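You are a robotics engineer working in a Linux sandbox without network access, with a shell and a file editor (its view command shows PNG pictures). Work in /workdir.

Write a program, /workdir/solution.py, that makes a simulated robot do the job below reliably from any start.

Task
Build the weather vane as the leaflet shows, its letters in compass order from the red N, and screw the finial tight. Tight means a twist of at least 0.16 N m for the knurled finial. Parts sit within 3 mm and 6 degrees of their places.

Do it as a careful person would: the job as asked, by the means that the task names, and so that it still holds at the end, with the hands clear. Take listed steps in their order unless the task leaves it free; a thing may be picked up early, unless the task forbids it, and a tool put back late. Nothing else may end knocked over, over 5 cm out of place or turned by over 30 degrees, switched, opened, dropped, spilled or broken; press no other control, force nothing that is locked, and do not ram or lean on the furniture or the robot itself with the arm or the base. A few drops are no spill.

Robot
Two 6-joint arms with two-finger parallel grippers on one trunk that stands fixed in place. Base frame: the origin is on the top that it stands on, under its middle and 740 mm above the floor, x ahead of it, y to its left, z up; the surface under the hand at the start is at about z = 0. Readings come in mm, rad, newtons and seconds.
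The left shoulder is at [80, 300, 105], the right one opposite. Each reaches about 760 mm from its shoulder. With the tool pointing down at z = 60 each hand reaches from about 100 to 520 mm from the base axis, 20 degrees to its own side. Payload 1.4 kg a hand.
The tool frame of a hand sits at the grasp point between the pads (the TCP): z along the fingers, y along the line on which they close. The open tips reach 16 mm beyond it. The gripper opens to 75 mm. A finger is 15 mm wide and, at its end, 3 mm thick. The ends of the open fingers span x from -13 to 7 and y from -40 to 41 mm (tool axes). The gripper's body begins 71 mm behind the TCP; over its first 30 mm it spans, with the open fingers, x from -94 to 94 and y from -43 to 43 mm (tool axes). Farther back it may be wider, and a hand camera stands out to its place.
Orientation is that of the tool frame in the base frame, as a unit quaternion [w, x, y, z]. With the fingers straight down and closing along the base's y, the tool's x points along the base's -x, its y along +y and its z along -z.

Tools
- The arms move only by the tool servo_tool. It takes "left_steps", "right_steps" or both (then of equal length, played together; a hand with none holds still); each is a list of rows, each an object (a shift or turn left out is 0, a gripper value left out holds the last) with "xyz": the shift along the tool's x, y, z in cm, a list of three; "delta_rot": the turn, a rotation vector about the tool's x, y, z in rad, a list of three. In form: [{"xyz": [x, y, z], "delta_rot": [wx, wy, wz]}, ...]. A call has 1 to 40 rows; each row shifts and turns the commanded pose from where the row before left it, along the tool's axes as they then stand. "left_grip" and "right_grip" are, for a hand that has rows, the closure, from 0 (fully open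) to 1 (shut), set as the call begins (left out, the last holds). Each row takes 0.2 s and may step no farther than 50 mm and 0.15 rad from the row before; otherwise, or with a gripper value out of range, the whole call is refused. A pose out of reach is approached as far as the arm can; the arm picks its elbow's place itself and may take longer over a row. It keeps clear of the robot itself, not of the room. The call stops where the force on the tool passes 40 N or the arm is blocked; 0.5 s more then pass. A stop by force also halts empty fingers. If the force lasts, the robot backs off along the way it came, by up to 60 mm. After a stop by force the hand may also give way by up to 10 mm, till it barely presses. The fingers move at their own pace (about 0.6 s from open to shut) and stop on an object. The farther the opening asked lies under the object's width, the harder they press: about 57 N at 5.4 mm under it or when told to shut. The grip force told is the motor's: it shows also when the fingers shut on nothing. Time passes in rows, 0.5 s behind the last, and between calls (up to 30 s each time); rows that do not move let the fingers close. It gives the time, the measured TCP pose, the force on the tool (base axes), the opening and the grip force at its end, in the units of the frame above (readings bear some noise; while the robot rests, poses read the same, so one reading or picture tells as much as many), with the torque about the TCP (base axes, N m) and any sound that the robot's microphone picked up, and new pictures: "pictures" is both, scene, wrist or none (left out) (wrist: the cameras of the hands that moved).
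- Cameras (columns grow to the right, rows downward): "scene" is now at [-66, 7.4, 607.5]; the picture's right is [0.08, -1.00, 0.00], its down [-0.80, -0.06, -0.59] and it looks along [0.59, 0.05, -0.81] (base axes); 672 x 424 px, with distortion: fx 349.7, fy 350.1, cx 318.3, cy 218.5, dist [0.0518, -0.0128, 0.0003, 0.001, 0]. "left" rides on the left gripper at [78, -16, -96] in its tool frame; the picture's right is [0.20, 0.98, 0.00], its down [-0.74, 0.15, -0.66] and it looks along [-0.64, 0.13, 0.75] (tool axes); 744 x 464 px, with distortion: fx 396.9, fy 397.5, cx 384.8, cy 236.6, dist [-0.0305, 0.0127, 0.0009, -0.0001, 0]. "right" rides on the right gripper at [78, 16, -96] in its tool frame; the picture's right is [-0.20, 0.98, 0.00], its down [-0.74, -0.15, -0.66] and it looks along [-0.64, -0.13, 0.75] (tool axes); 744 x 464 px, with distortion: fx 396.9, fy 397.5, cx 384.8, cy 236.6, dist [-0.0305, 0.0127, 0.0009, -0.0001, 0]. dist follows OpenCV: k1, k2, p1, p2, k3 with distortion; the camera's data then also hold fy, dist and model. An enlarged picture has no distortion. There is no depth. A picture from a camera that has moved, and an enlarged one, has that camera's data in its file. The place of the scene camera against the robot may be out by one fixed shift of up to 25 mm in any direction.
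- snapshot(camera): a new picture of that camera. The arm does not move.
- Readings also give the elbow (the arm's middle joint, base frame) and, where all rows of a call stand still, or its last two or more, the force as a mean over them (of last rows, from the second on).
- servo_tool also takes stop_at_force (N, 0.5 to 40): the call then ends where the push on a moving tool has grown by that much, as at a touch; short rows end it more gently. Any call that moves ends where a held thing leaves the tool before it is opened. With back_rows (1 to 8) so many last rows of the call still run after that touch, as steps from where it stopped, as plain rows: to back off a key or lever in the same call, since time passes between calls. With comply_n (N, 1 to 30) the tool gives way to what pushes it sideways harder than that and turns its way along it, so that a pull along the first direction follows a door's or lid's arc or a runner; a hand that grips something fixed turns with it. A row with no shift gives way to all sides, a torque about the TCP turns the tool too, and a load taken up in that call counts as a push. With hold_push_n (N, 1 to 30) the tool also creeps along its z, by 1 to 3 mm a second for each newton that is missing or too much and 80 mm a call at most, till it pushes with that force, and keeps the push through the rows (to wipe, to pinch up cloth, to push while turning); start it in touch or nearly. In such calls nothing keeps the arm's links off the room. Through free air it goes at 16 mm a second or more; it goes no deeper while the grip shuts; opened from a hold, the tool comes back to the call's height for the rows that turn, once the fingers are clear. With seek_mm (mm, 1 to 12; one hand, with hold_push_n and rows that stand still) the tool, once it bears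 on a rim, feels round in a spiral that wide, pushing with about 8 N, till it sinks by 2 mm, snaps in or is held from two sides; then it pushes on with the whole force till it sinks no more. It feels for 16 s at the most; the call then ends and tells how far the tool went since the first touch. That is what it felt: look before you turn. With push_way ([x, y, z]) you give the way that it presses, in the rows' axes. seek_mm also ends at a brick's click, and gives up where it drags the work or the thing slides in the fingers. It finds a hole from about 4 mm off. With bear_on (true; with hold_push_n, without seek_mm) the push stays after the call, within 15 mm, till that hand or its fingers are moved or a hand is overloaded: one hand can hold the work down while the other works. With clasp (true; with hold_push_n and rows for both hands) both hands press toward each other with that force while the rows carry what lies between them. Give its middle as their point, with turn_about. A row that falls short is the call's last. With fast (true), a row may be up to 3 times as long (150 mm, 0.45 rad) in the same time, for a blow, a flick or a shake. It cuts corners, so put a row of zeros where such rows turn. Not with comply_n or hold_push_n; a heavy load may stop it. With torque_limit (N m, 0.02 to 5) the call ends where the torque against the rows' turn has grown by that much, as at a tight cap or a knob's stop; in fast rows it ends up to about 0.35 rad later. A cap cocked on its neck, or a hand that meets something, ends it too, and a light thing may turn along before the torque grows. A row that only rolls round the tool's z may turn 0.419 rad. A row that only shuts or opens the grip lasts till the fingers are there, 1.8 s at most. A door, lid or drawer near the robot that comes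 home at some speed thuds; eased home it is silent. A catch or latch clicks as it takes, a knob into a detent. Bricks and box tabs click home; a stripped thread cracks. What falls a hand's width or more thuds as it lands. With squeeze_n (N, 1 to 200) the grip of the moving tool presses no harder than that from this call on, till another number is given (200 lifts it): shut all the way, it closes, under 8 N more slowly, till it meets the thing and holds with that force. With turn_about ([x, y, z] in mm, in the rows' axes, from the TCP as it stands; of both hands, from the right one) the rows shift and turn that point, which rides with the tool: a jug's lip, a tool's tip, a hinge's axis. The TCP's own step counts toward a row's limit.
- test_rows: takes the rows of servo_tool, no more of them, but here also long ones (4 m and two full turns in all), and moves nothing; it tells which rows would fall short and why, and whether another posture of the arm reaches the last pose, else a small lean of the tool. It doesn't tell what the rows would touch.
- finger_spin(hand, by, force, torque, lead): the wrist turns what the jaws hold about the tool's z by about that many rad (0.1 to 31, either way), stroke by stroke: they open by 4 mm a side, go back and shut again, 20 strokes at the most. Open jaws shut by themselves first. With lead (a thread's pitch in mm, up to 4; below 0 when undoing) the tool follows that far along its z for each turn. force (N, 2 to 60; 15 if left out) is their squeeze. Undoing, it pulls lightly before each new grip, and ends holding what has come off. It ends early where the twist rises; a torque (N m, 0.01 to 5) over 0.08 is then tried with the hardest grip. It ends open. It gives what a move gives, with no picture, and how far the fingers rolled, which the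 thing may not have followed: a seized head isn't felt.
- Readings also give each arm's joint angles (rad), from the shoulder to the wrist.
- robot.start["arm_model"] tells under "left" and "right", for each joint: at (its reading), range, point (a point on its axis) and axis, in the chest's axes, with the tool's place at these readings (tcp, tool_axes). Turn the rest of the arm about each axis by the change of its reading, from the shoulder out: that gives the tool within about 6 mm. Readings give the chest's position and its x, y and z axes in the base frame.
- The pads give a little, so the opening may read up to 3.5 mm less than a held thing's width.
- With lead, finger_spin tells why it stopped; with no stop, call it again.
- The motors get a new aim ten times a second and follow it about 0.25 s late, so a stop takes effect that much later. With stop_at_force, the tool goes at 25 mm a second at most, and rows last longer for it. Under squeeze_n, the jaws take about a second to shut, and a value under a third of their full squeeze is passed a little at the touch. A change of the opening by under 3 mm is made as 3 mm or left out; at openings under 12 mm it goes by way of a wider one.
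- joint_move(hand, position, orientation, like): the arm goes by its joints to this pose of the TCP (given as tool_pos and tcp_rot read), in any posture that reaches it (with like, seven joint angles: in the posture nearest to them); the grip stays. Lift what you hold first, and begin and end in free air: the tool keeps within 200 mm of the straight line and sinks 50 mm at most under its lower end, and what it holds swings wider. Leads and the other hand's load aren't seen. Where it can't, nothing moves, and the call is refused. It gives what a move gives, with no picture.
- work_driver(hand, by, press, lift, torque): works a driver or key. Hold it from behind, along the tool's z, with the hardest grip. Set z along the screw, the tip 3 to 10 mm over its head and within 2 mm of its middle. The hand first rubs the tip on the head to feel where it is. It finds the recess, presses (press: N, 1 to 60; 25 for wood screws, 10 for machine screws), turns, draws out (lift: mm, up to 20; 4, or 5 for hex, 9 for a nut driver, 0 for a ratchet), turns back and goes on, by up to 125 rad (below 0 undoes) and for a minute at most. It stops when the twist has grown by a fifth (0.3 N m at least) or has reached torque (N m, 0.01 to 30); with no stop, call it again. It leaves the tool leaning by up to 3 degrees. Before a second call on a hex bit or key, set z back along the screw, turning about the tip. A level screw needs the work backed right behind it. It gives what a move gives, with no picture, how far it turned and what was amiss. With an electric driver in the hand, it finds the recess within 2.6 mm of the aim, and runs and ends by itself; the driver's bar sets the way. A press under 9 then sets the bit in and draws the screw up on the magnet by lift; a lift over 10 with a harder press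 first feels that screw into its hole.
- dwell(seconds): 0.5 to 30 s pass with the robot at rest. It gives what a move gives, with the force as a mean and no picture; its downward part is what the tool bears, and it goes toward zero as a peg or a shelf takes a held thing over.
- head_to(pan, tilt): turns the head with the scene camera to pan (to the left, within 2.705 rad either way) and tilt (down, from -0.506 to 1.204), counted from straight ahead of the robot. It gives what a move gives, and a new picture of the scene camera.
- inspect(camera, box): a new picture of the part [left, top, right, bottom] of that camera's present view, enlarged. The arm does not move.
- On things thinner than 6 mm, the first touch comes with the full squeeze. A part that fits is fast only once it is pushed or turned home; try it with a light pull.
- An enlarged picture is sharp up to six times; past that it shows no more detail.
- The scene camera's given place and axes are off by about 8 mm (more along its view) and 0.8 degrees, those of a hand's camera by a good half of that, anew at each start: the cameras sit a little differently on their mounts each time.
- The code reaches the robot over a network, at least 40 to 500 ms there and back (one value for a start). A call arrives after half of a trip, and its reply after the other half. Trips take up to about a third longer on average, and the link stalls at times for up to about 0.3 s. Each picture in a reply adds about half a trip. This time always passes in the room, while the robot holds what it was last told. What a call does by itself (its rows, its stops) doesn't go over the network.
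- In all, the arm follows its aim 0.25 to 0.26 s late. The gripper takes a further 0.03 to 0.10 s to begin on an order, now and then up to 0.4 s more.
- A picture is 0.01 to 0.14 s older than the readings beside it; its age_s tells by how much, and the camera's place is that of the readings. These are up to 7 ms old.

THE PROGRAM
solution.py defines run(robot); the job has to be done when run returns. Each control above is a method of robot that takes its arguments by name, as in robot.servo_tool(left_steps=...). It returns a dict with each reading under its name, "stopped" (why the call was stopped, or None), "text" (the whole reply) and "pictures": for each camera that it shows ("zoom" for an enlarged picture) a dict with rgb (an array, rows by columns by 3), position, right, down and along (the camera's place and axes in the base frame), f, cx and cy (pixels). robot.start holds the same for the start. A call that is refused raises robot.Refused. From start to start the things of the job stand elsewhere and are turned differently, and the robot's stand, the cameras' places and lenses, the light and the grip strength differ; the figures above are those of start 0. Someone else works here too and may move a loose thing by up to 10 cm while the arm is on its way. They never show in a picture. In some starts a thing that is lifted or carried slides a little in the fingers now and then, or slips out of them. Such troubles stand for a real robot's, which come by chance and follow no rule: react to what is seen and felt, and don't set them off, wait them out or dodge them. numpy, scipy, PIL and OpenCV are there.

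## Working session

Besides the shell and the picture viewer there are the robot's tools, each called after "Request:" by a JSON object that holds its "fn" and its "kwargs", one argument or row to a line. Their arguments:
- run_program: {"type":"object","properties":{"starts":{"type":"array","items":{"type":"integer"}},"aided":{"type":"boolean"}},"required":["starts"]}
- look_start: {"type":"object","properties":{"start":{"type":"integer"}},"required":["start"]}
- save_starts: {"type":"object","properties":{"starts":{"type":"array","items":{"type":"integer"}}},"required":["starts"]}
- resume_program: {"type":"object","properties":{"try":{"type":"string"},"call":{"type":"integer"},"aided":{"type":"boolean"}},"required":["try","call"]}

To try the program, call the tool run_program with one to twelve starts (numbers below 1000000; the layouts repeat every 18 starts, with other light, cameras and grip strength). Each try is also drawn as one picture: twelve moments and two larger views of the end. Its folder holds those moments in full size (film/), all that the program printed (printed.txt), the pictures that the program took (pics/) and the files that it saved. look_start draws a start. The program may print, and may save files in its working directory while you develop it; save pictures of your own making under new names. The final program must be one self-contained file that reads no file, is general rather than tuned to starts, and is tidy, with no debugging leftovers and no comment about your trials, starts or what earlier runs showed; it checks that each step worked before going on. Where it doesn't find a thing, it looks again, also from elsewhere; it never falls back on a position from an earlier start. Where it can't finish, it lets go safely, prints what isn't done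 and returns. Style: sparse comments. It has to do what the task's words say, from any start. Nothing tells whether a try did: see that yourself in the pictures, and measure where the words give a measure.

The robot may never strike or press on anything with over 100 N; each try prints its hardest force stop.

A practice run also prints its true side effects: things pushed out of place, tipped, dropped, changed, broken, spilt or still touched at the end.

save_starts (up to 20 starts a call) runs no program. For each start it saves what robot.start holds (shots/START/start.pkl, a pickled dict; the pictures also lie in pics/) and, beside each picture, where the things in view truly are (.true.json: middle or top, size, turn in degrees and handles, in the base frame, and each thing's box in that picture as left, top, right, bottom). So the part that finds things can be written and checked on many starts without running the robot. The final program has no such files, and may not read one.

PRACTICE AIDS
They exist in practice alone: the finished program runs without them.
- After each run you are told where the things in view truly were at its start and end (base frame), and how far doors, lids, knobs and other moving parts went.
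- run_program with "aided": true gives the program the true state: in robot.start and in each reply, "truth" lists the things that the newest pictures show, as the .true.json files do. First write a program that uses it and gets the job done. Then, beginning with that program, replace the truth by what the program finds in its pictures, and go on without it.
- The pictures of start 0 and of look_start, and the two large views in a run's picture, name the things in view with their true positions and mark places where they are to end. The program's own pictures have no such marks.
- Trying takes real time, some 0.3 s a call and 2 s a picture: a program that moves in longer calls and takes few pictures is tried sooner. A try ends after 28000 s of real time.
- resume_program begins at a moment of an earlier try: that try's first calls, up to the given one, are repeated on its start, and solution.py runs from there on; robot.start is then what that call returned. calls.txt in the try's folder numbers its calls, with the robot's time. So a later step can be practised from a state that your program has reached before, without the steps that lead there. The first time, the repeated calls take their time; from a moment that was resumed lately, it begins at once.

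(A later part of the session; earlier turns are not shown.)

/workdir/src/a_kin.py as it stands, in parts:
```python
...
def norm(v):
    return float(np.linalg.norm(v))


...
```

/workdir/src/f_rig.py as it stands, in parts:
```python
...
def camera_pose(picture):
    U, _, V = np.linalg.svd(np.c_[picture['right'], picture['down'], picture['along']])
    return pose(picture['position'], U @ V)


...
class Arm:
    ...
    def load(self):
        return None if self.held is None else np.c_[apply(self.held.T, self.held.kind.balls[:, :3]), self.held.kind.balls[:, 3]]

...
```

Request:
{"fn": "run_program", "kwargs": {
  "starts": [75,76,78,79,80,81]
}}

```text
start 75: the program ran to its end; ended at 2490 s after 1499 calls; force stops 0; side effects: none; picture: runs/044_start75/film.png
truly, at the start (base frame, mm): weather vane foot middle [334.0, 30.0, 126.0], turned -83.0 degrees; long sleeve middle [226.0, 144.0, 25.0], turned -114.0 degrees; four-way hub middle [80.0, 95.0, 11.0], turned -176.0 degrees; north letter middle [305.0, 360.0, 44.0], turned 84.0 degrees; east letter middle [177.0, 372.0, 44.0], turned 84.0 degrees; south letter middle [368.0, 353.0, 44.0], turned 84.0 degrees; west letter middle [241.0, 366.0, 44.0], turned 84.0 degrees; long sleeve middle [561.0, 122.0, 25.0], turned -25.0 degrees; three-way hub middle [380.0, 169.0, 11.0], turned -69.0 degrees; wind cup middle [212.0, -249.0, 9.0], turned -136.0 degrees; wind cup middle [192.0, -116.0, 9.0], turned -146.0 degrees; wind cup middle [494.0, -96.0, 9.0], turned 108.0 degrees; brass sleeve middle [295.0, 153.0, 20.0], turned 165.0 degrees; copper fish pointer middle [578.0, -249.0, 16.0], turned 97.0 degrees; knurled finial middle [544.0, 55.0, 14.0], turned 44.0 degrees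; wind cup rack middle [380.0, -274.0, 22.0], turned -94.0 degrees
truly, at the end (base frame, mm): weather vane foot middle [334.0, 30.0, 126.0], turned -83.0 degrees; long sleeve middle [334.0, 30.0, 127.0], turned 176.0 degrees; four-way hub middle [334.0, 30.0, 91.0], turned -8.0 degrees; north letter middle [274.0, 38.0, 114.0], turned 172.0 degrees; east letter middle [342.0, 90.0, 114.0], turned 82.0 degrees; south letter middle [394.0, 22.0, 114.0], turned -8.0 degrees; west letter middle [326.0, -30.0, 114.0], turned -98.0 degrees; long sleeve middle [334.0, 30.0, 55.0], turned -71.0 degrees; three-way hub middle [331.0, 28.0, 163.0], turned -148.0 degrees; wind cup middle [338.0, 87.0, 178.0], turned 92.0 degrees; wind cup middle [382.0, -2.0, 178.0], turned -28.0 degrees; wind cup middle [283.0, 5.0, 178.0], turned -148.0 degrees; brass sleeve middle [334.0, 30.0, 194.0], turned 94.0 degrees; copper fish pointer middle [341.0, 29.0, 227.0], turned 166.0 degrees; knurled finial middle [334.0, 30.0, 263.0], turned -74.0 degrees
The weather vane is built and its finial is tight.

start 76: the program ran to its end; ended at 2358 s after 1457 calls; force stops 0; side effects: none; picture: runs/044_start76/film.png
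truly, at the start (base frame, mm): weather vane foot middle [516.0, -132.0, 126.0], turned 170.0 degrees; long sleeve middle [315.0, -174.0, 25.0], turned -97.0 degrees; four-way hub middle [379.0, -200.0, 11.0], turned 179.0 degrees; north letter middle [358.0, 162.0, 44.0], turned 109.0 degrees; east letter middle [237.0, 120.0, 44.0], turned 109.0 degrees; south letter middle [418.0, 183.0, 44.0], turned 109.0 degrees; west letter middle [297.0, 141.0, 44.0], turned 109.0 degrees; long sleeve middle [415.0, -17.0, 25.0], turned 124.0 degrees; three-way hub middle [327.0, -46.0, 11.0], turned 56.0 degrees; wind cup middle [263.0, -431.0, 9.0], turned 73.0 degrees; wind cup middle [207.0, -56.0, 9.0], turned -157.0 degrees; wind cup middle [572.0, -320.0, 9.0], turned -119.0 degrees; brass sleeve middle [253.0, -213.0, 20.0], turned 79.0 degrees; copper fish pointer middle [453.0, -452.0, 16.0], turned 0.0 degrees; knurled finial middle [172.0, -302.0, 14.0], turned 7.0 degrees; wind cup rack middle [413.0, -373.0, 22.0], turned -89.0 degrees
truly, at the end (base frame, mm): weather vane foot middle [508.0, -132.0, 126.0], turned 164.0 degrees; long sleeve middle [508.0, -132.0, 127.0], turned -66.0 degrees; four-way hub middle [509.0, -131.0, 91.0], turned -28.0 degrees; east letter middle [480.0, -185.0, 114.0], turned -118.0 degrees; south letter middle [455.0, -103.0, 114.0], turned 152.0 degrees; west letter middle [537.0, -78.0, 114.0], turned 62.0 degrees; long sleeve middle [508.0, -132.0, 55.0], turned 132.0 degrees; three-way hub middle [505.0, -130.0, 163.0], turned 155.0 degrees; wind cup middle [558.0, -104.0, 178.0], turned 35.0 degrees; wind cup middle [459.0, -103.0, 178.0], turned 155.0 degrees; wind cup middle [508.0, -189.0, 178.0], turned -85.0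 degrees; brass sleeve middle [508.0, -132.0, 194.0], turned 136.0 degrees; copper fish pointer middle [502.0, -132.0, 227.0], turned -1.0 degrees; knurled finial middle [508.0, -132.0, 263.0], turned -120.0 degrees
The weather vane is built and its finial is tight.

start 78: the program ran to its end; ended at 2271 s after 1545 calls; force stops 0; side effects: none; picture: runs/044_start78/film.png
truly, at the start (base frame, mm): weather vane foot middle [235.0, -16.0, 126.0], turned 109.0 degrees; long sleeve middle [545.0, -100.0, 25.0], turned -105.0 degrees; four-way hub middle [370.0, 26.0, 11.0], turned 82.0 degrees; north letter middle [326.0, 203.0, 44.0], turned 91.0 degrees; east letter middle [198.0, 202.0, 44.0], turned 91.0 degrees; south letter middle [390.0, 204.0, 44.0], turned 91.0 degrees; west letter middle [262.0, 202.0, 44.0], turned 91.0 degrees; long sleeve middle [451.0, -122.0, 25.0], turned 122.0 degrees; three-way hub middle [388.0, -74.0, 11.0], turned -96.0 degrees; wind cup middle [350.0, -207.0, 9.0], turned 123.0 degrees; wind cup middle [176.0, -300.0, 9.0], turned -65.0 degrees; wind cup middle [459.0, -423.0, 21.0], turned -134.0 degrees; brass sleeve middle [414.0, -170.0, 20.0], turned 43.0 degrees; copper fish pointer middle [569.0, -373.0, 16.0], turned -91.0 degrees; knurled finial middle [271.0, -296.0, 14.0], turned 115.0 degrees; wind cup rack middle [426.0, -409.0, 22.0], turned -96.0 degrees
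truly, at the end (base frame, mm): weather vane foot middle [235.0, -16.0, 126.0], turned 109.0 degrees; long sleeve middle [235.0, -16.0, 55.0], turned -136.0 degrees; four-way hub middle [235.0, -16.0, 91.0], turned -37.0 degrees; north letter middle [186.0, 20.0, 114.0], turned 143.0 degrees; east letter middle [271.0, 33.0, 114.0], turned 53.0 degrees; south letter middle [283.0, -52.0, 114.0], turned -37.0 degrees; west letter middle [199.0, -65.0, 114.0], turned -127.0 degrees; long sleeve middle [235.0, -16.0, 127.0], turned 155.0 degrees; three-way hub middle [239.0, -16.0, 163.0], turned 2.0 degrees; wind cup middle [204.0, -63.0, 178.0], turned -118.0 degrees; wind cup middle [292.0, -19.0, 178.0], turned 2.0 degrees; wind cup middle [209.0, 35.0, 178.0], turned 122.0 degrees; brass sleeve middle [235.0, -16.0, 194.0], turned 122.0 degrees; copper fish pointer middle [233.0, -22.0, 227.0], turned 70.0 degrees; knurled finial middle [235.0, -16.0, 263.0], turned 139.0 degrees
The weather vane is built and its finial is tight.

start 79: the program ran to its end; ended at 2174 s after 1381 calls; force stops 0; side effects: none; picture: runs/044_start79/film.png
truly, at the start (base frame, mm): weather vane foot middle [374.0, -103.0, 126.0], turned -107.0 degrees; long sleeve middle [466.0, 69.0, 25.0], turned -110.0 degrees; four-way hub middle [404.0, 63.0, 11.0], turned 76.0 degrees; north letter middle [413.0, 270.0, 44.0], turned 95.0 degrees; east letter middle [286.0, 260.0, 44.0], turned 95.0 degrees; south letter middle [477.0, 276.0, 44.0], turned 95.0 degrees; west letter middle [350.0, 265.0, 44.0], turned 95.0 degrees; long sleeve middle [106.0, 116.0, 25.0], turned 174.0 degrees; three-way hub middle [155.0, -194.0, 11.0], turned 71.0 degrees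; wind cup middle [510.0, -155.0, 9.0], turned -100.0 degrees; wind cup middle [240.0, -426.0, 9.0], turned 69.0 degrees; wind cup middle [398.0, -421.0, 12.0], turned -85.0 degrees; brass sleeve middle [189.0, -75.0, 20.0], turned 157.0 degrees; copper fish pointer middle [594.0, -321.0, 16.0], turned -62.0 degrees; knurled finial middle [231.0, 56.0, 14.0], turned -58.0 degrees; letter rack middle [383.0, 248.0, 16.0], turned 95.0 degrees
truly, at the end (base frame, mm): weather vane foot middle [374.0, -103.0, 126.0], turned -108.0 degrees; long sleeve middle [375.0, -103.0, 55.0], turned 174.0 degrees; four-way hub middle [375.0, -103.0, 91.0], turned 65.0 degrees; north letter middle [400.0, -48.0, 114.0], turned 65.0 degrees; south letter middle [349.0, -158.0, 114.0], turned -115.0 degrees; west letter middle [320.0, -78.0, 114.0], turned 155.0 degrees; long sleeve middle [375.0, -102.0, 127.0], turned 58.0 degrees; three-way hub middle [376.0, -99.0, 163.0], turned 66.0 degrees; wind cup middle [404.0, -151.0, 178.0], turned -54.0 degrees; wind cup middle [402.0, -52.0, 178.0], turned 66.0 degrees; wind cup middle [317.0, -103.0, 178.0], turned -174.0 degrees; brass sleeve middle [375.0, -102.0, 194.0], turned 86.0 degrees; copper fish pointer middle [368.0, -104.0, 227.0], turned 10.0 degrees; knurled finial middle [374.0, -103.0, 263.0], turned 167.0 degrees
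The weather vane is built and its finial is tight.

start 80: the program ran to its end; ended at 2274 s after 1679 calls; force stops 0; side effects: none; picture: runs/044_start80/film.png
truly, at the start (base frame, mm): weather vane foot middle [291.0, 96.0, 126.0], turned -89.0 degrees; long sleeve middle [442.0, 466.0, 25.0], turned -165.0 degrees; four-way hub middle [355.0, 226.0, 11.0], turned -141.0 degrees; north letter middle [367.0, 374.0, 44.0], turned 90.0 degrees; east letter middle [239.0, 373.0, 44.0], turned 90.0 degrees; south letter middle [431.0, 374.0, 44.0], turned 90.0 degrees; west letter middle [303.0, 374.0, 44.0], turned 90.0 degrees; long sleeve middle [214.0, -13.0, 25.0], turned 113.0 degrees; three-way hub middle [232.0, 217.0, 11.0], turned -67.0 degrees; wind cup middle [335.0, -266.0, 9.0], turned 167.0 degrees; wind cup middle [145.0, 50.0, 9.0], turned 151.0 degrees; wind cup middle [426.0, 35.0, 9.0], turned -33.0 degrees; brass sleeve middle [432.0, 114.0, 20.0], turned 52.0 degrees; copper fish pointer middle [580.0, -233.0, 16.0], turned 160.0 degrees; knurled finial middle [193.0, -76.0, 14.0], turned -22.0 degrees; letter rack middle [335.0, 354.0, 16.0], turned 90.0 degrees
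truly, at the end (base frame, mm): weather vane foot middle [291.0, 96.0, 126.0], turned -89.0 degrees; long sleeve middle [291.0, 96.0, 55.0], turned 141.0 degrees; four-way hub middle [291.0, 96.0, 91.0], turned 72.0 degrees; north letter middle [234.0, 115.0, 114.0], turned 162.0 degrees; east letter middle [310.0, 154.0, 114.0], turned 72.0 degrees; south letter middle [349.0, 77.0, 114.0], turned -18.0 degrees; west letter middle [273.0, 38.0, 114.0], turned -108.0 degrees; long sleeve middle [291.0, 97.0, 127.0], turned 77.0 degrees; three-way hub middle [288.0, 94.0, 163.0], turned -145.0 degrees; wind cup middle [241.0, 68.0, 178.0], turned -145.0 degrees; wind cup middle [292.0, 153.0, 178.0], turned 95.0 degrees; wind cup middle [340.0, 67.0, 178.0], turned -25.0 degrees; brass sleeve middle [291.0, 96.0, 194.0], turned 133.0 degrees; copper fish pointer middle [296.0, 91.0, 227.0], turned 135.0 degrees; knurled finial middle [291.0, 96.0, 263.0], turned -87.0 degrees; amber gift box middle [130.0, -950.0, 11.0], turned -10.0 degrees
The weather vane is built and its finial is tight.

start 81: the program ran to its end; ended at 2480 s after 1470 calls; force stops 0; side effects: none; picture: runs/044_start81/film.png
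truly, at the start (base frame, mm): weather vane foot middle [154.0, 71.0, 126.0], turned -67.0 degrees; long sleeve middle [186.0, 230.0, 25.0], turned 58.0 degrees; four-way hub middle [327.0, 151.0, 11.0], turned -154.0 degrees; north letter middle [443.0, 287.0, 44.0], turned 82.0 degrees; east letter middle [316.0, 303.0, 44.0], turned 82.0 degrees; south letter middle [506.0, 278.0, 44.0], turned 82.0 degrees; west letter middle [379.0, 295.0, 44.0], turned 82.0 degrees; long sleeve middle [406.0, 69.0, 25.0], turned 135.0 degrees; three-way hub middle [501.0, -134.0, 11.0], turned 8.0 degrees; wind cup middle [452.0, -61.0, 9.0], turned -10.0 degrees; wind cup middle [241.0, -58.0, 9.0], turned 138.0 degrees; wind cup middle [348.0, -76.0, 9.0], turned 143.0 degrees; brass sleeve middle [402.0, -190.0, 20.0], turned 133.0 degrees; copper fish pointer middle [488.0, -409.0, 9.0], turned 42.0 degrees; knurled finial middle [504.0, 32.0, 14.0], turned -146.0 degrees; letter rack middle [409.0, 271.0, 16.0], turned 82.0 degrees
truly, at the end (base frame, mm): weather vane foot middle [154.0, 71.0, 126.0], turned -67.0 degrees; four-way hub middle [154.0, 71.0, 91.0], turned 16.0 degrees; north letter middle [170.0, 13.0, 114.0], turned -74.0 degrees; east letter middle [96.0, 54.0, 114.0], turned -164.0 degrees; south letter middle [137.0, 129.0, 114.0], turned 106.0 degrees; west letter middle [212.0, 88.0, 114.0], turned 16.0 degrees; long sleeve middle [154.0, 72.0, 127.0], turned -163.0 degrees; three-way hub middle [157.0, 75.0, 163.0], turned 61.0 degrees; wind cup middle [180.0, 20.0, 178.0], turned -59.0 degrees; wind cup middle [98.0, 76.0, 178.0], turned -179.0 degrees; wind cup middle [187.0, 119.0, 178.0], turned 61.0 degrees; brass sleeve middle [155.0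, 71.0, 194.0], turned -89.0 degrees; copper fish pointer middle [157.0, 78.0, 227.0], turned -110.0 degrees; knurled finial middle [154.0, 71.0, 263.0], turned -35.0 degrees
The weather vane is built and its finial is tight.
```

```bash
cd /workdir; for r in runs/044*; do echo == $r; grep -E " (TROUBLE|STOP|END|RESYNC) |SHOVE|refused" $r/log.txt | grep -v "torque grew" | cut -c1-150; done
```

```text
== runs/044_start75
1931s c1188 i389 TROUBLE the foot is not where it was
2748s c1499 i453 END None 2479.8
== runs/044_start76
321s c154 i50 TROUBLE the long sleeve binds on its way down
2654s c1457 i524 END None 2349.2
== runs/044_start78
244s c111 i36 TROUBLE the hand does not line up with the long sleeve
498s c319 i98 STOP stopped in row 8 (right hand): the held thing left the tool; the commanded pose is now the measured one [0.62 0.64 1.15 1.2 0.05 0.
498s c320 i98 TROUBLE the right arm did not get where it was sent: stopped in row 8 (right hand): the held thing left the tool; the commanded pose is 
1456s c965 i374 TROUBLE the wind cup lies otherwise than was thought
1765s c1206 i454 STOP stopped in row 9 (right hand): the held thing left the tool; the commanded pose is now the measured one [0.5 -0.26 2.39 1 0.45 -
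1766s c1207 i454 TROUBLE the right arm did not get where it was sent: stopped in row 9 (right hand): the held thing left the tool; the commanded pose 
2640s c1545 i518 END None 2265.8
== runs/044_start79
1310s c788 i308 TROUBLE the wind cup is not where it was
2562s c1381 i479 END None 2166.2
== runs/044_start80
417s c240 i111 TROUBLE the four-way hub binds on its way down
1925s c1290 i478 TROUBLE the fish pointer lies otherwise than was thought
2710s c1679 i552 END None 2269.5
== runs/044_start81
603s c358 i163 TROUBLE the left hand seems too far from its readings
681s c384 i168 TROUBLE the south letter is not where it was seen
1772s c1057 i448 TROUBLE the fish pointer sits badly in the fingers
1901s c1135 i469 TROUBLE the fish pointer is not seen on the vane
2052s c1232 i496 TROUBLE the left arm has no room where it has to go
2706s c1470 i522 END None 2470.7
```

```bash
cd /workdir; ls; ls runs | tail -20; df -h . | tail -1; wc -l src/*.py; for r in runs/044_start76 runs/044_start79 runs/044_start81; do echo == $r; ls $r | grep -v '^i[0-9]' | head -20; ls $r | grep '^i[0-9]' | sort -t_ -k1.2n | tail -8; done
```

```text
__pycache__
bak
build.sh
dev
pics
runs
shots
solution.py
src
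start0
survey
sv
sv2
039_start54
039_start59
039_start61
039_start66
039_start85
040_start68
040_start71
040_start72
040_start73
040_start74
040_start77
041_start77
042_start77
043_start68
044_start75
044_start76
044_start78
044_start79
044_start80
044_start81
/dev/vda        252G   17G   65G  21% /
   175 src/a_kin.py
   119 src/b_solid.py
   170 src/c_parts.py
   195 src/d_hand.py
   267 src/e_fit.py
   292 src/f_rig.py
   350 src/g_find.py
   200 src/h_bench.py
   317 src/i_plan.py
   270 src/j_look.py
   483 src/k_work.py
   264 src/l_build.py
  3102 total
== runs/044_start76
calls.txt
ck1031.pkl
ck1090.pkl
ck1153.pkl
ck1219.pkl
ck174.pkl
ck224.pkl
ck291.pkl
ck345.pkl
ck366.pkl
ck426.pkl
ck445.pkl
ck466.pkl
ck49.pkl
ck52.pkl
ck530.pkl
ck549.pkl
ck55.pkl
ck567.pkl
ck58.pkl
i516_measure.jpg
i517_measure.jpg
i518_measure.jpg
i519_measure.jpg
i520_measure.jpg
i521_measure.jpg
i522_measure.jpg
i523_review.jpg
== runs/044_start79
calls.txt
ck1045.pkl
ck1097.pkl
ck1168.pkl
ck139.pkl
ck222.pkl
ck253.pkl
ck333.pkl
ck351.pkl
ck417.pkl
ck46.pkl
ck471.pkl
ck49.pkl
ck492.pkl
ck52.pkl
ck55.pkl
ck570.pkl
ck58.pkl
ck62.pkl
ck632.pkl
i471_measure.jpg
i472_measure.jpg
i473_measure.jpg
i474_measure.jpg
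i475_measure.jpg
i476_measure.jpg
i477_measure.jpg
i478_review.jpg
== runs/044_start81
calls.txt
ck1019.pkl
ck1076.pkl
ck1086.pkl
ck1090.pkl
ck1154.pkl
ck1181.pkl
ck1227.pkl
ck1250.pkl
ck158.pkl
ck221.pkl
ck247.pkl
ck276.pkl
ck331.pkl
ck348.pkl
ck378.pkl
ck381.pkl
ck401.pkl
ck404.pkl
ck462.pkl
i514_measure.jpg
i515_measure.jpg
i516_measure.jpg
i517_measure.jpg
i518_measure.jpg
i519_measure.jpg
i520_measure.jpg
i521_review.jpg
```

```bash
cd /workdir; python3 - <<'E'
import cv2,numpy as np,glob
ims=[]
for r,ns in (('044_start76',(520,523)),('044_start79',(475,478)),('044_start81',(518,521))):
    row=[]
    for n in ns:
        f=glob.glob(f'runs/{r}/i{n}_*.jpg')[0]
        im=cv2.imread(f); print(f,im.shape)
        im=cv2.resize(im,(760,int(760*im.shape[0]/im.shape[1])))
        c=np.zeros((500,760,3),np.uint8); h=min(500,im.shape[0]); c[:h]=im[:h]; row.append(c)
    ims.append(np.hstack(row))
cv2.imwrite('/tmp/m.png',np.vstack(ims))
E
ls runs/044_start76/film | head -20; ls runs/044_start76/pics | tail -5
```

```text
runs/044_start76/i520_measure.jpg (400, 1920, 3)
runs/044_start76/i523_review.jpg (817, 2093, 3)
runs/044_start79/i475_measure.jpg (400, 1920, 3)
runs/044_start79/i478_review.jpg (794, 1965, 3)
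runs/044_start81/i518_measure.jpg (400, 1280, 3)
runs/044_start81/i521_review.jpg (790, 2005, 3)
00_0s.png
01_82s.png
02_146s.png
03_216s.png
04_349s.png
05_547s.png
06_850s.png
07_1105s.png
08_1365s.png
09_1601s.png
10_1979s.png
11_2358s.png
991_zoom.png
996_zoom.json
996_zoom.png
997_zoom.json
997_zoom.png
```

View /tmp/m.png

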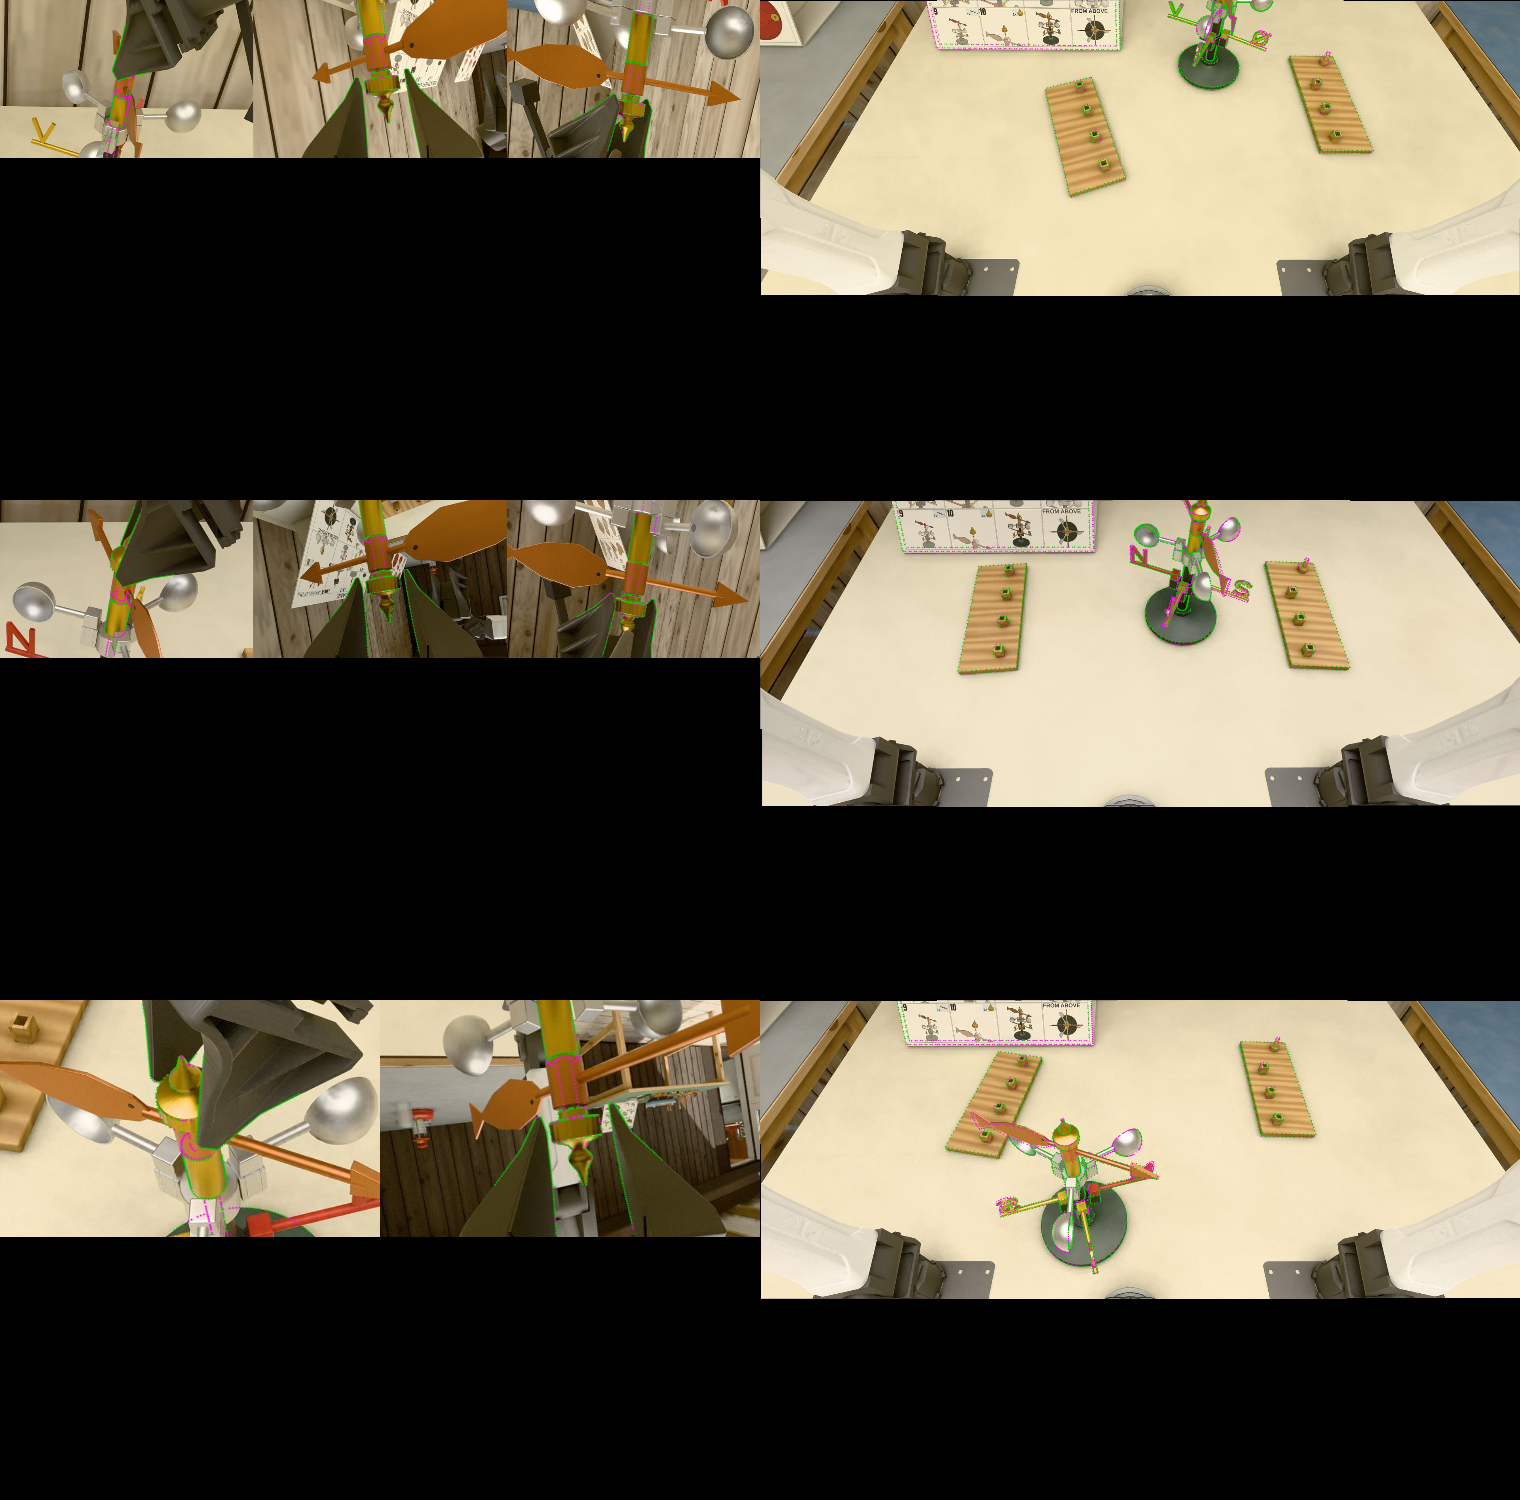

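```bash
cd /workdir; ls runs/044_start76/*.png runs/044_start76/film; python3 - <<'E'
import cv2,numpy as np,glob
ims=[]
for r in ('044_start76','044_start79','044_start81'):
    im=cv2.imread(f'runs/{r}/film.png'); print(im.shape)
    h=im.shape[0]
    ims.append(im[int(h*0.58):])
cv2.imwrite('/tmp/m.png',np.vstack(ims))
E
```

```text
runs/044_start76/film.png

runs/044_start76/film:
00_0s.png
01_82s.png
02_146s.png
03_216s.png
04_349s.png
05_547s.png
06_850s.png
07_1105s.png
08_1365s.png
09_1601s.png
10_1979s.png
11_2358s.png
(1000, 1280, 3)
(1000, 1280, 3)
(1000, 1280, 3)
```

View /tmp/m.png

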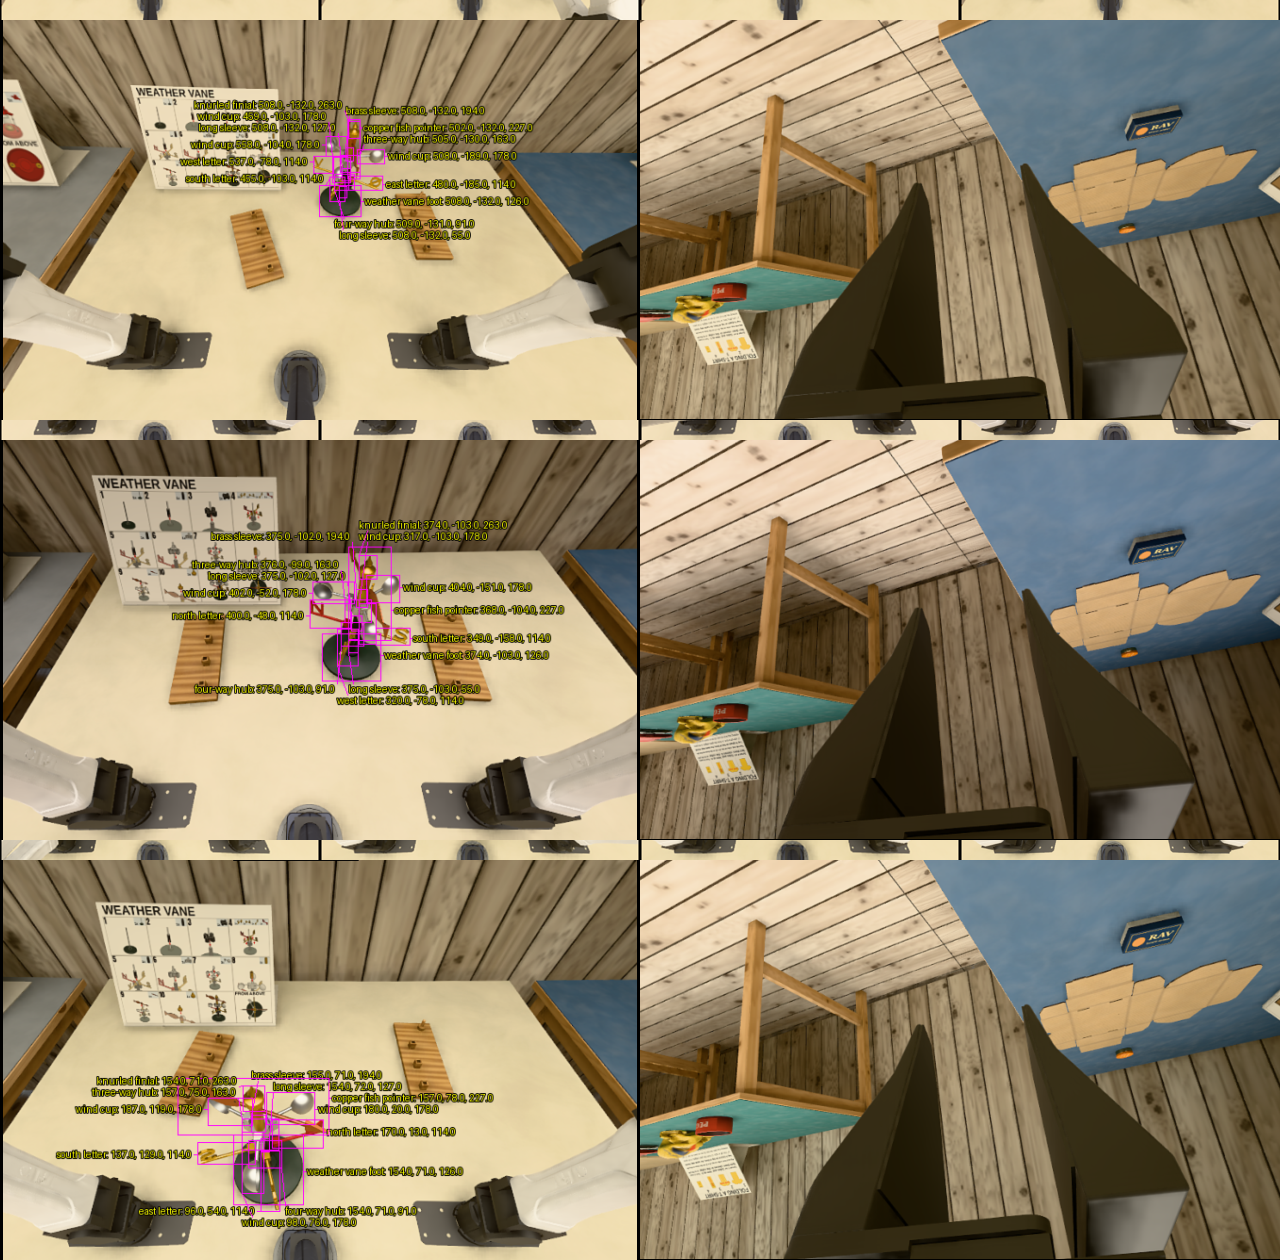

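```bash
cd /workdir; python3 - <<'E'
import cv2,numpy as np,glob,os,re
rows=[]
for r in ('044_start76','044_start79'):
    fs=sorted(glob.glob(f'runs/{r}/pics/*_left.png')+glob.glob(f'runs/{r}/pics/*_right.png'),key=lambda f:int(os.path.basename(f).split('_')[0]))
    print(r,len(fs),fs[-3:])
    sel=fs[-60::8][:8]
    ims=[cv2.resize(cv2.imread(f),(480,300)) for f in sel]
    for im,f in zip(ims,sel): cv2.putText(im,os.path.basename(f),(5,20),0,.6,(255,0,255),2)
    while len(ims)<8: ims.append(np.zeros_like(ims[0]))
    rows+= [np.hstack(ims[:4]),np.hstack(ims[4:])]
cv2.imwrite('/tmp/m.png',np.vstack(rows))
E
```

```text
044_start76 2 ['runs/044_start76/pics/000_left.png', 'runs/044_start76/pics/000_right.png']
044_start79 2 ['runs/044_start79/pics/000_left.png', 'runs/044_start79/pics/000_right.png']
```

View /tmp/m.png

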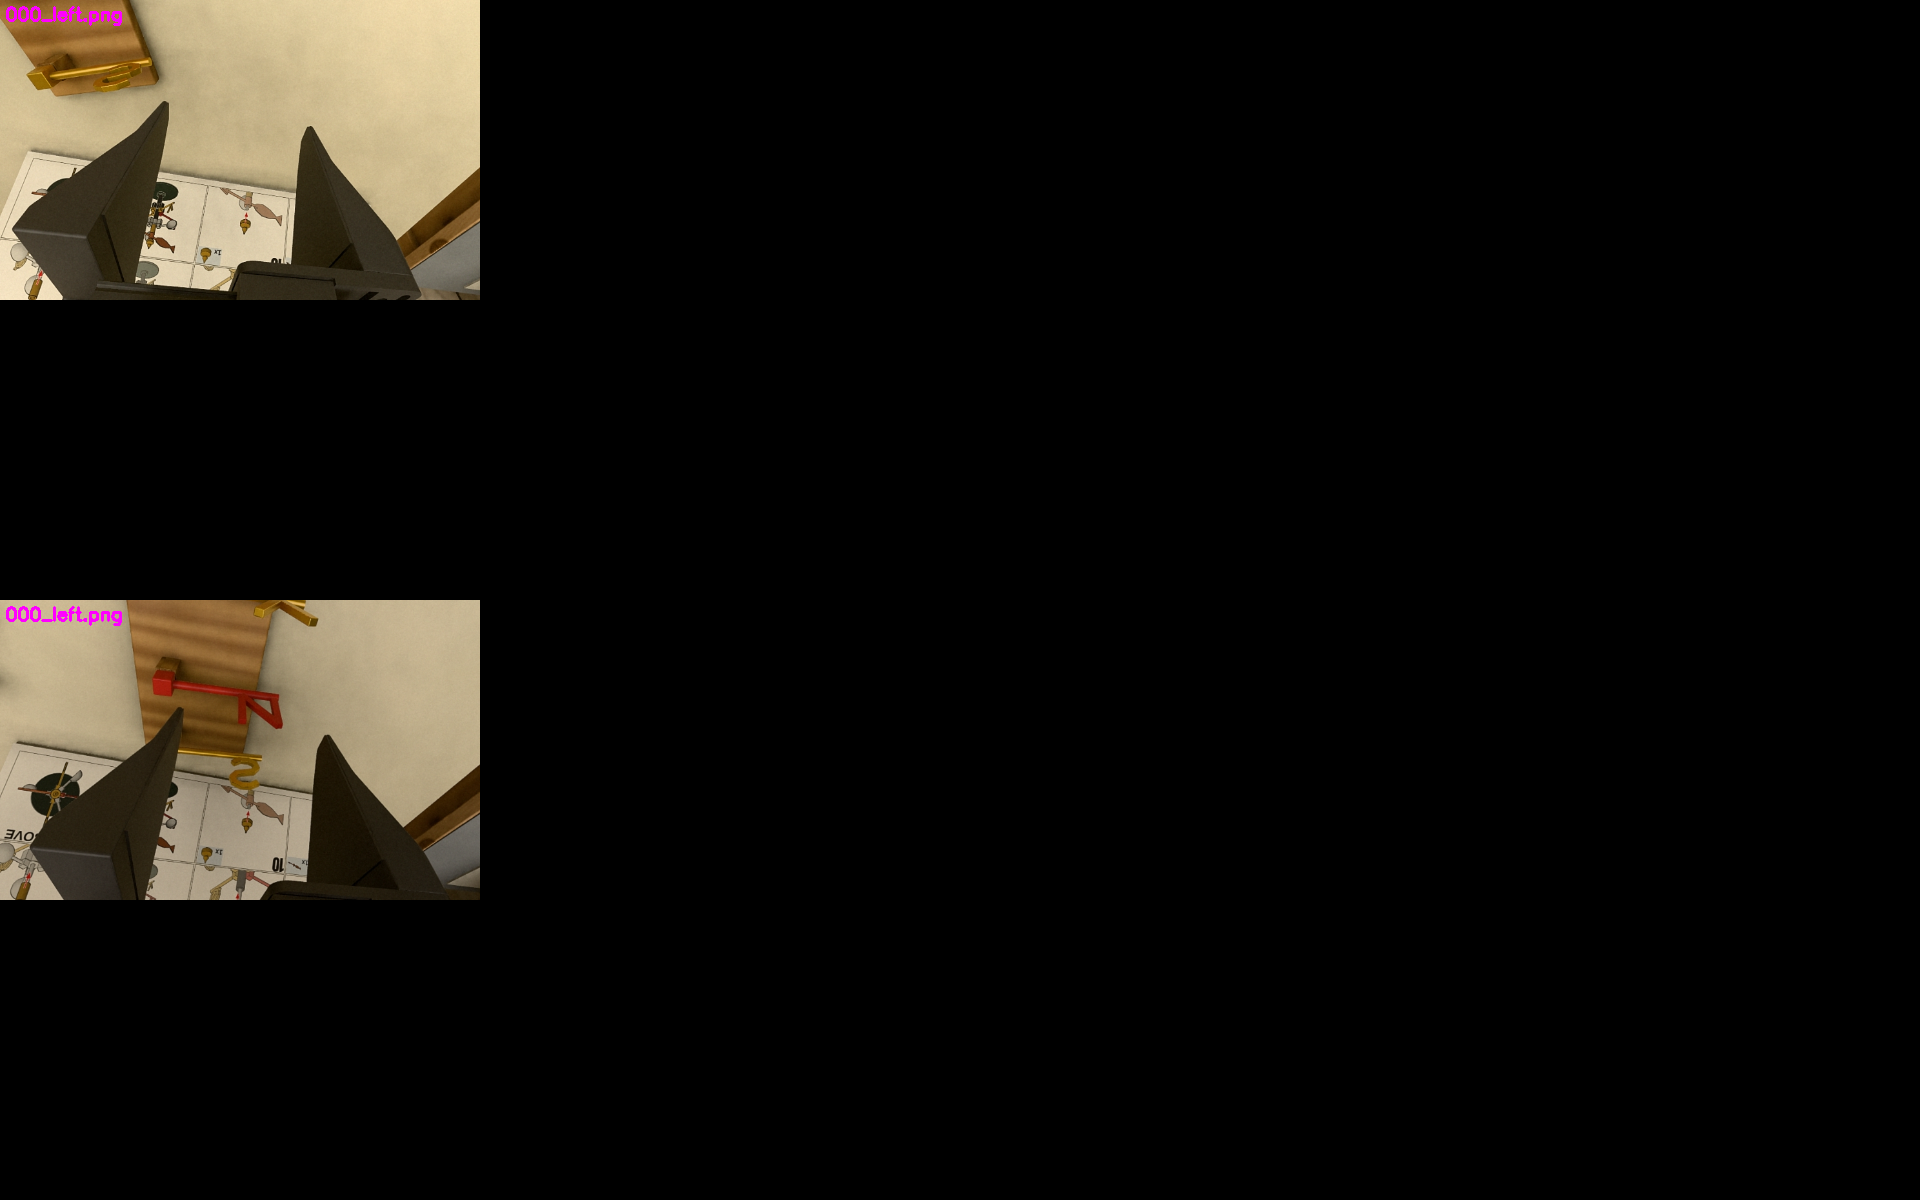

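```bash
cd /workdir; cat runs/044_start76/pics/997_zoom.json | head -c 600; echo; cat > dev/late.py <<'E'
import cv2,numpy as np,glob,os,sys,json
# late hand-camera pictures that contain a given point: late.py RUN x y z [RUN x y z ...]
rows=[]
a=sys.argv[1:]
for i in range(0,len(a),4):
    r=a[i]; p=np.array([float(v) for v in a[i+1:i+4]])
    fs=sorted(glob.glob(f'runs/{r}/pics/*_zoom.json'),key=lambda f:int(os.path.basename(f).split('_')[0]))
    sel=[]
    for f in fs[::-1]:
        j=json.load(open(f)); j=j.get('camera',j)
        c=np.array(j['position'])
        if c[2]>560 and c[0]<0: continue
        d=p-c; z=d@j['along']
        if z<20: continue
        u=j['cx']+j['f']*(d@j['right'])/z; v=j['cy']+j['f']*(d@j['down'])/z
        im=cv2.imread(f[:-5]+'.png')
        if 0<u<im.shape[1] and 0<v<im.shape[0] and all(np.linalg.norm(c-s[1])>40 for s in sel):
            cv2.circle(im,(int(u),int(v)),25,(255,0,255),2)
            im=cv2.resize(im,(480,360)); cv2.putText(im,r+' '+os.path.basename(f),(5,20),0,.6,(255,0,255),2)
            sel.append((im,c))
            if len(sel)==4: break
    ims=[s[0] for s in sel]
    while len(ims)<4: ims.append(np.zeros((360,480,3),np.uint8))
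    rows.append(np.hstack(ims))
cv2.imwrite('/tmp/m.png',np.vstack(rows))
E
python3 dev/late.py 044_start76 561 -161 114 044_start79 428 -128 114
```

```text
{"position": [250.0, -121.8, 173.0], "right": [-0.7101, -0.6894, -0.1425], "down": [-0.6665, 0.5932, 0.4515], "along": [-0.2267, 0.4156, -0.8808], "f": 608.0, "cx": 403.0, "cy": 368.6, "age_s": 0.027}
```

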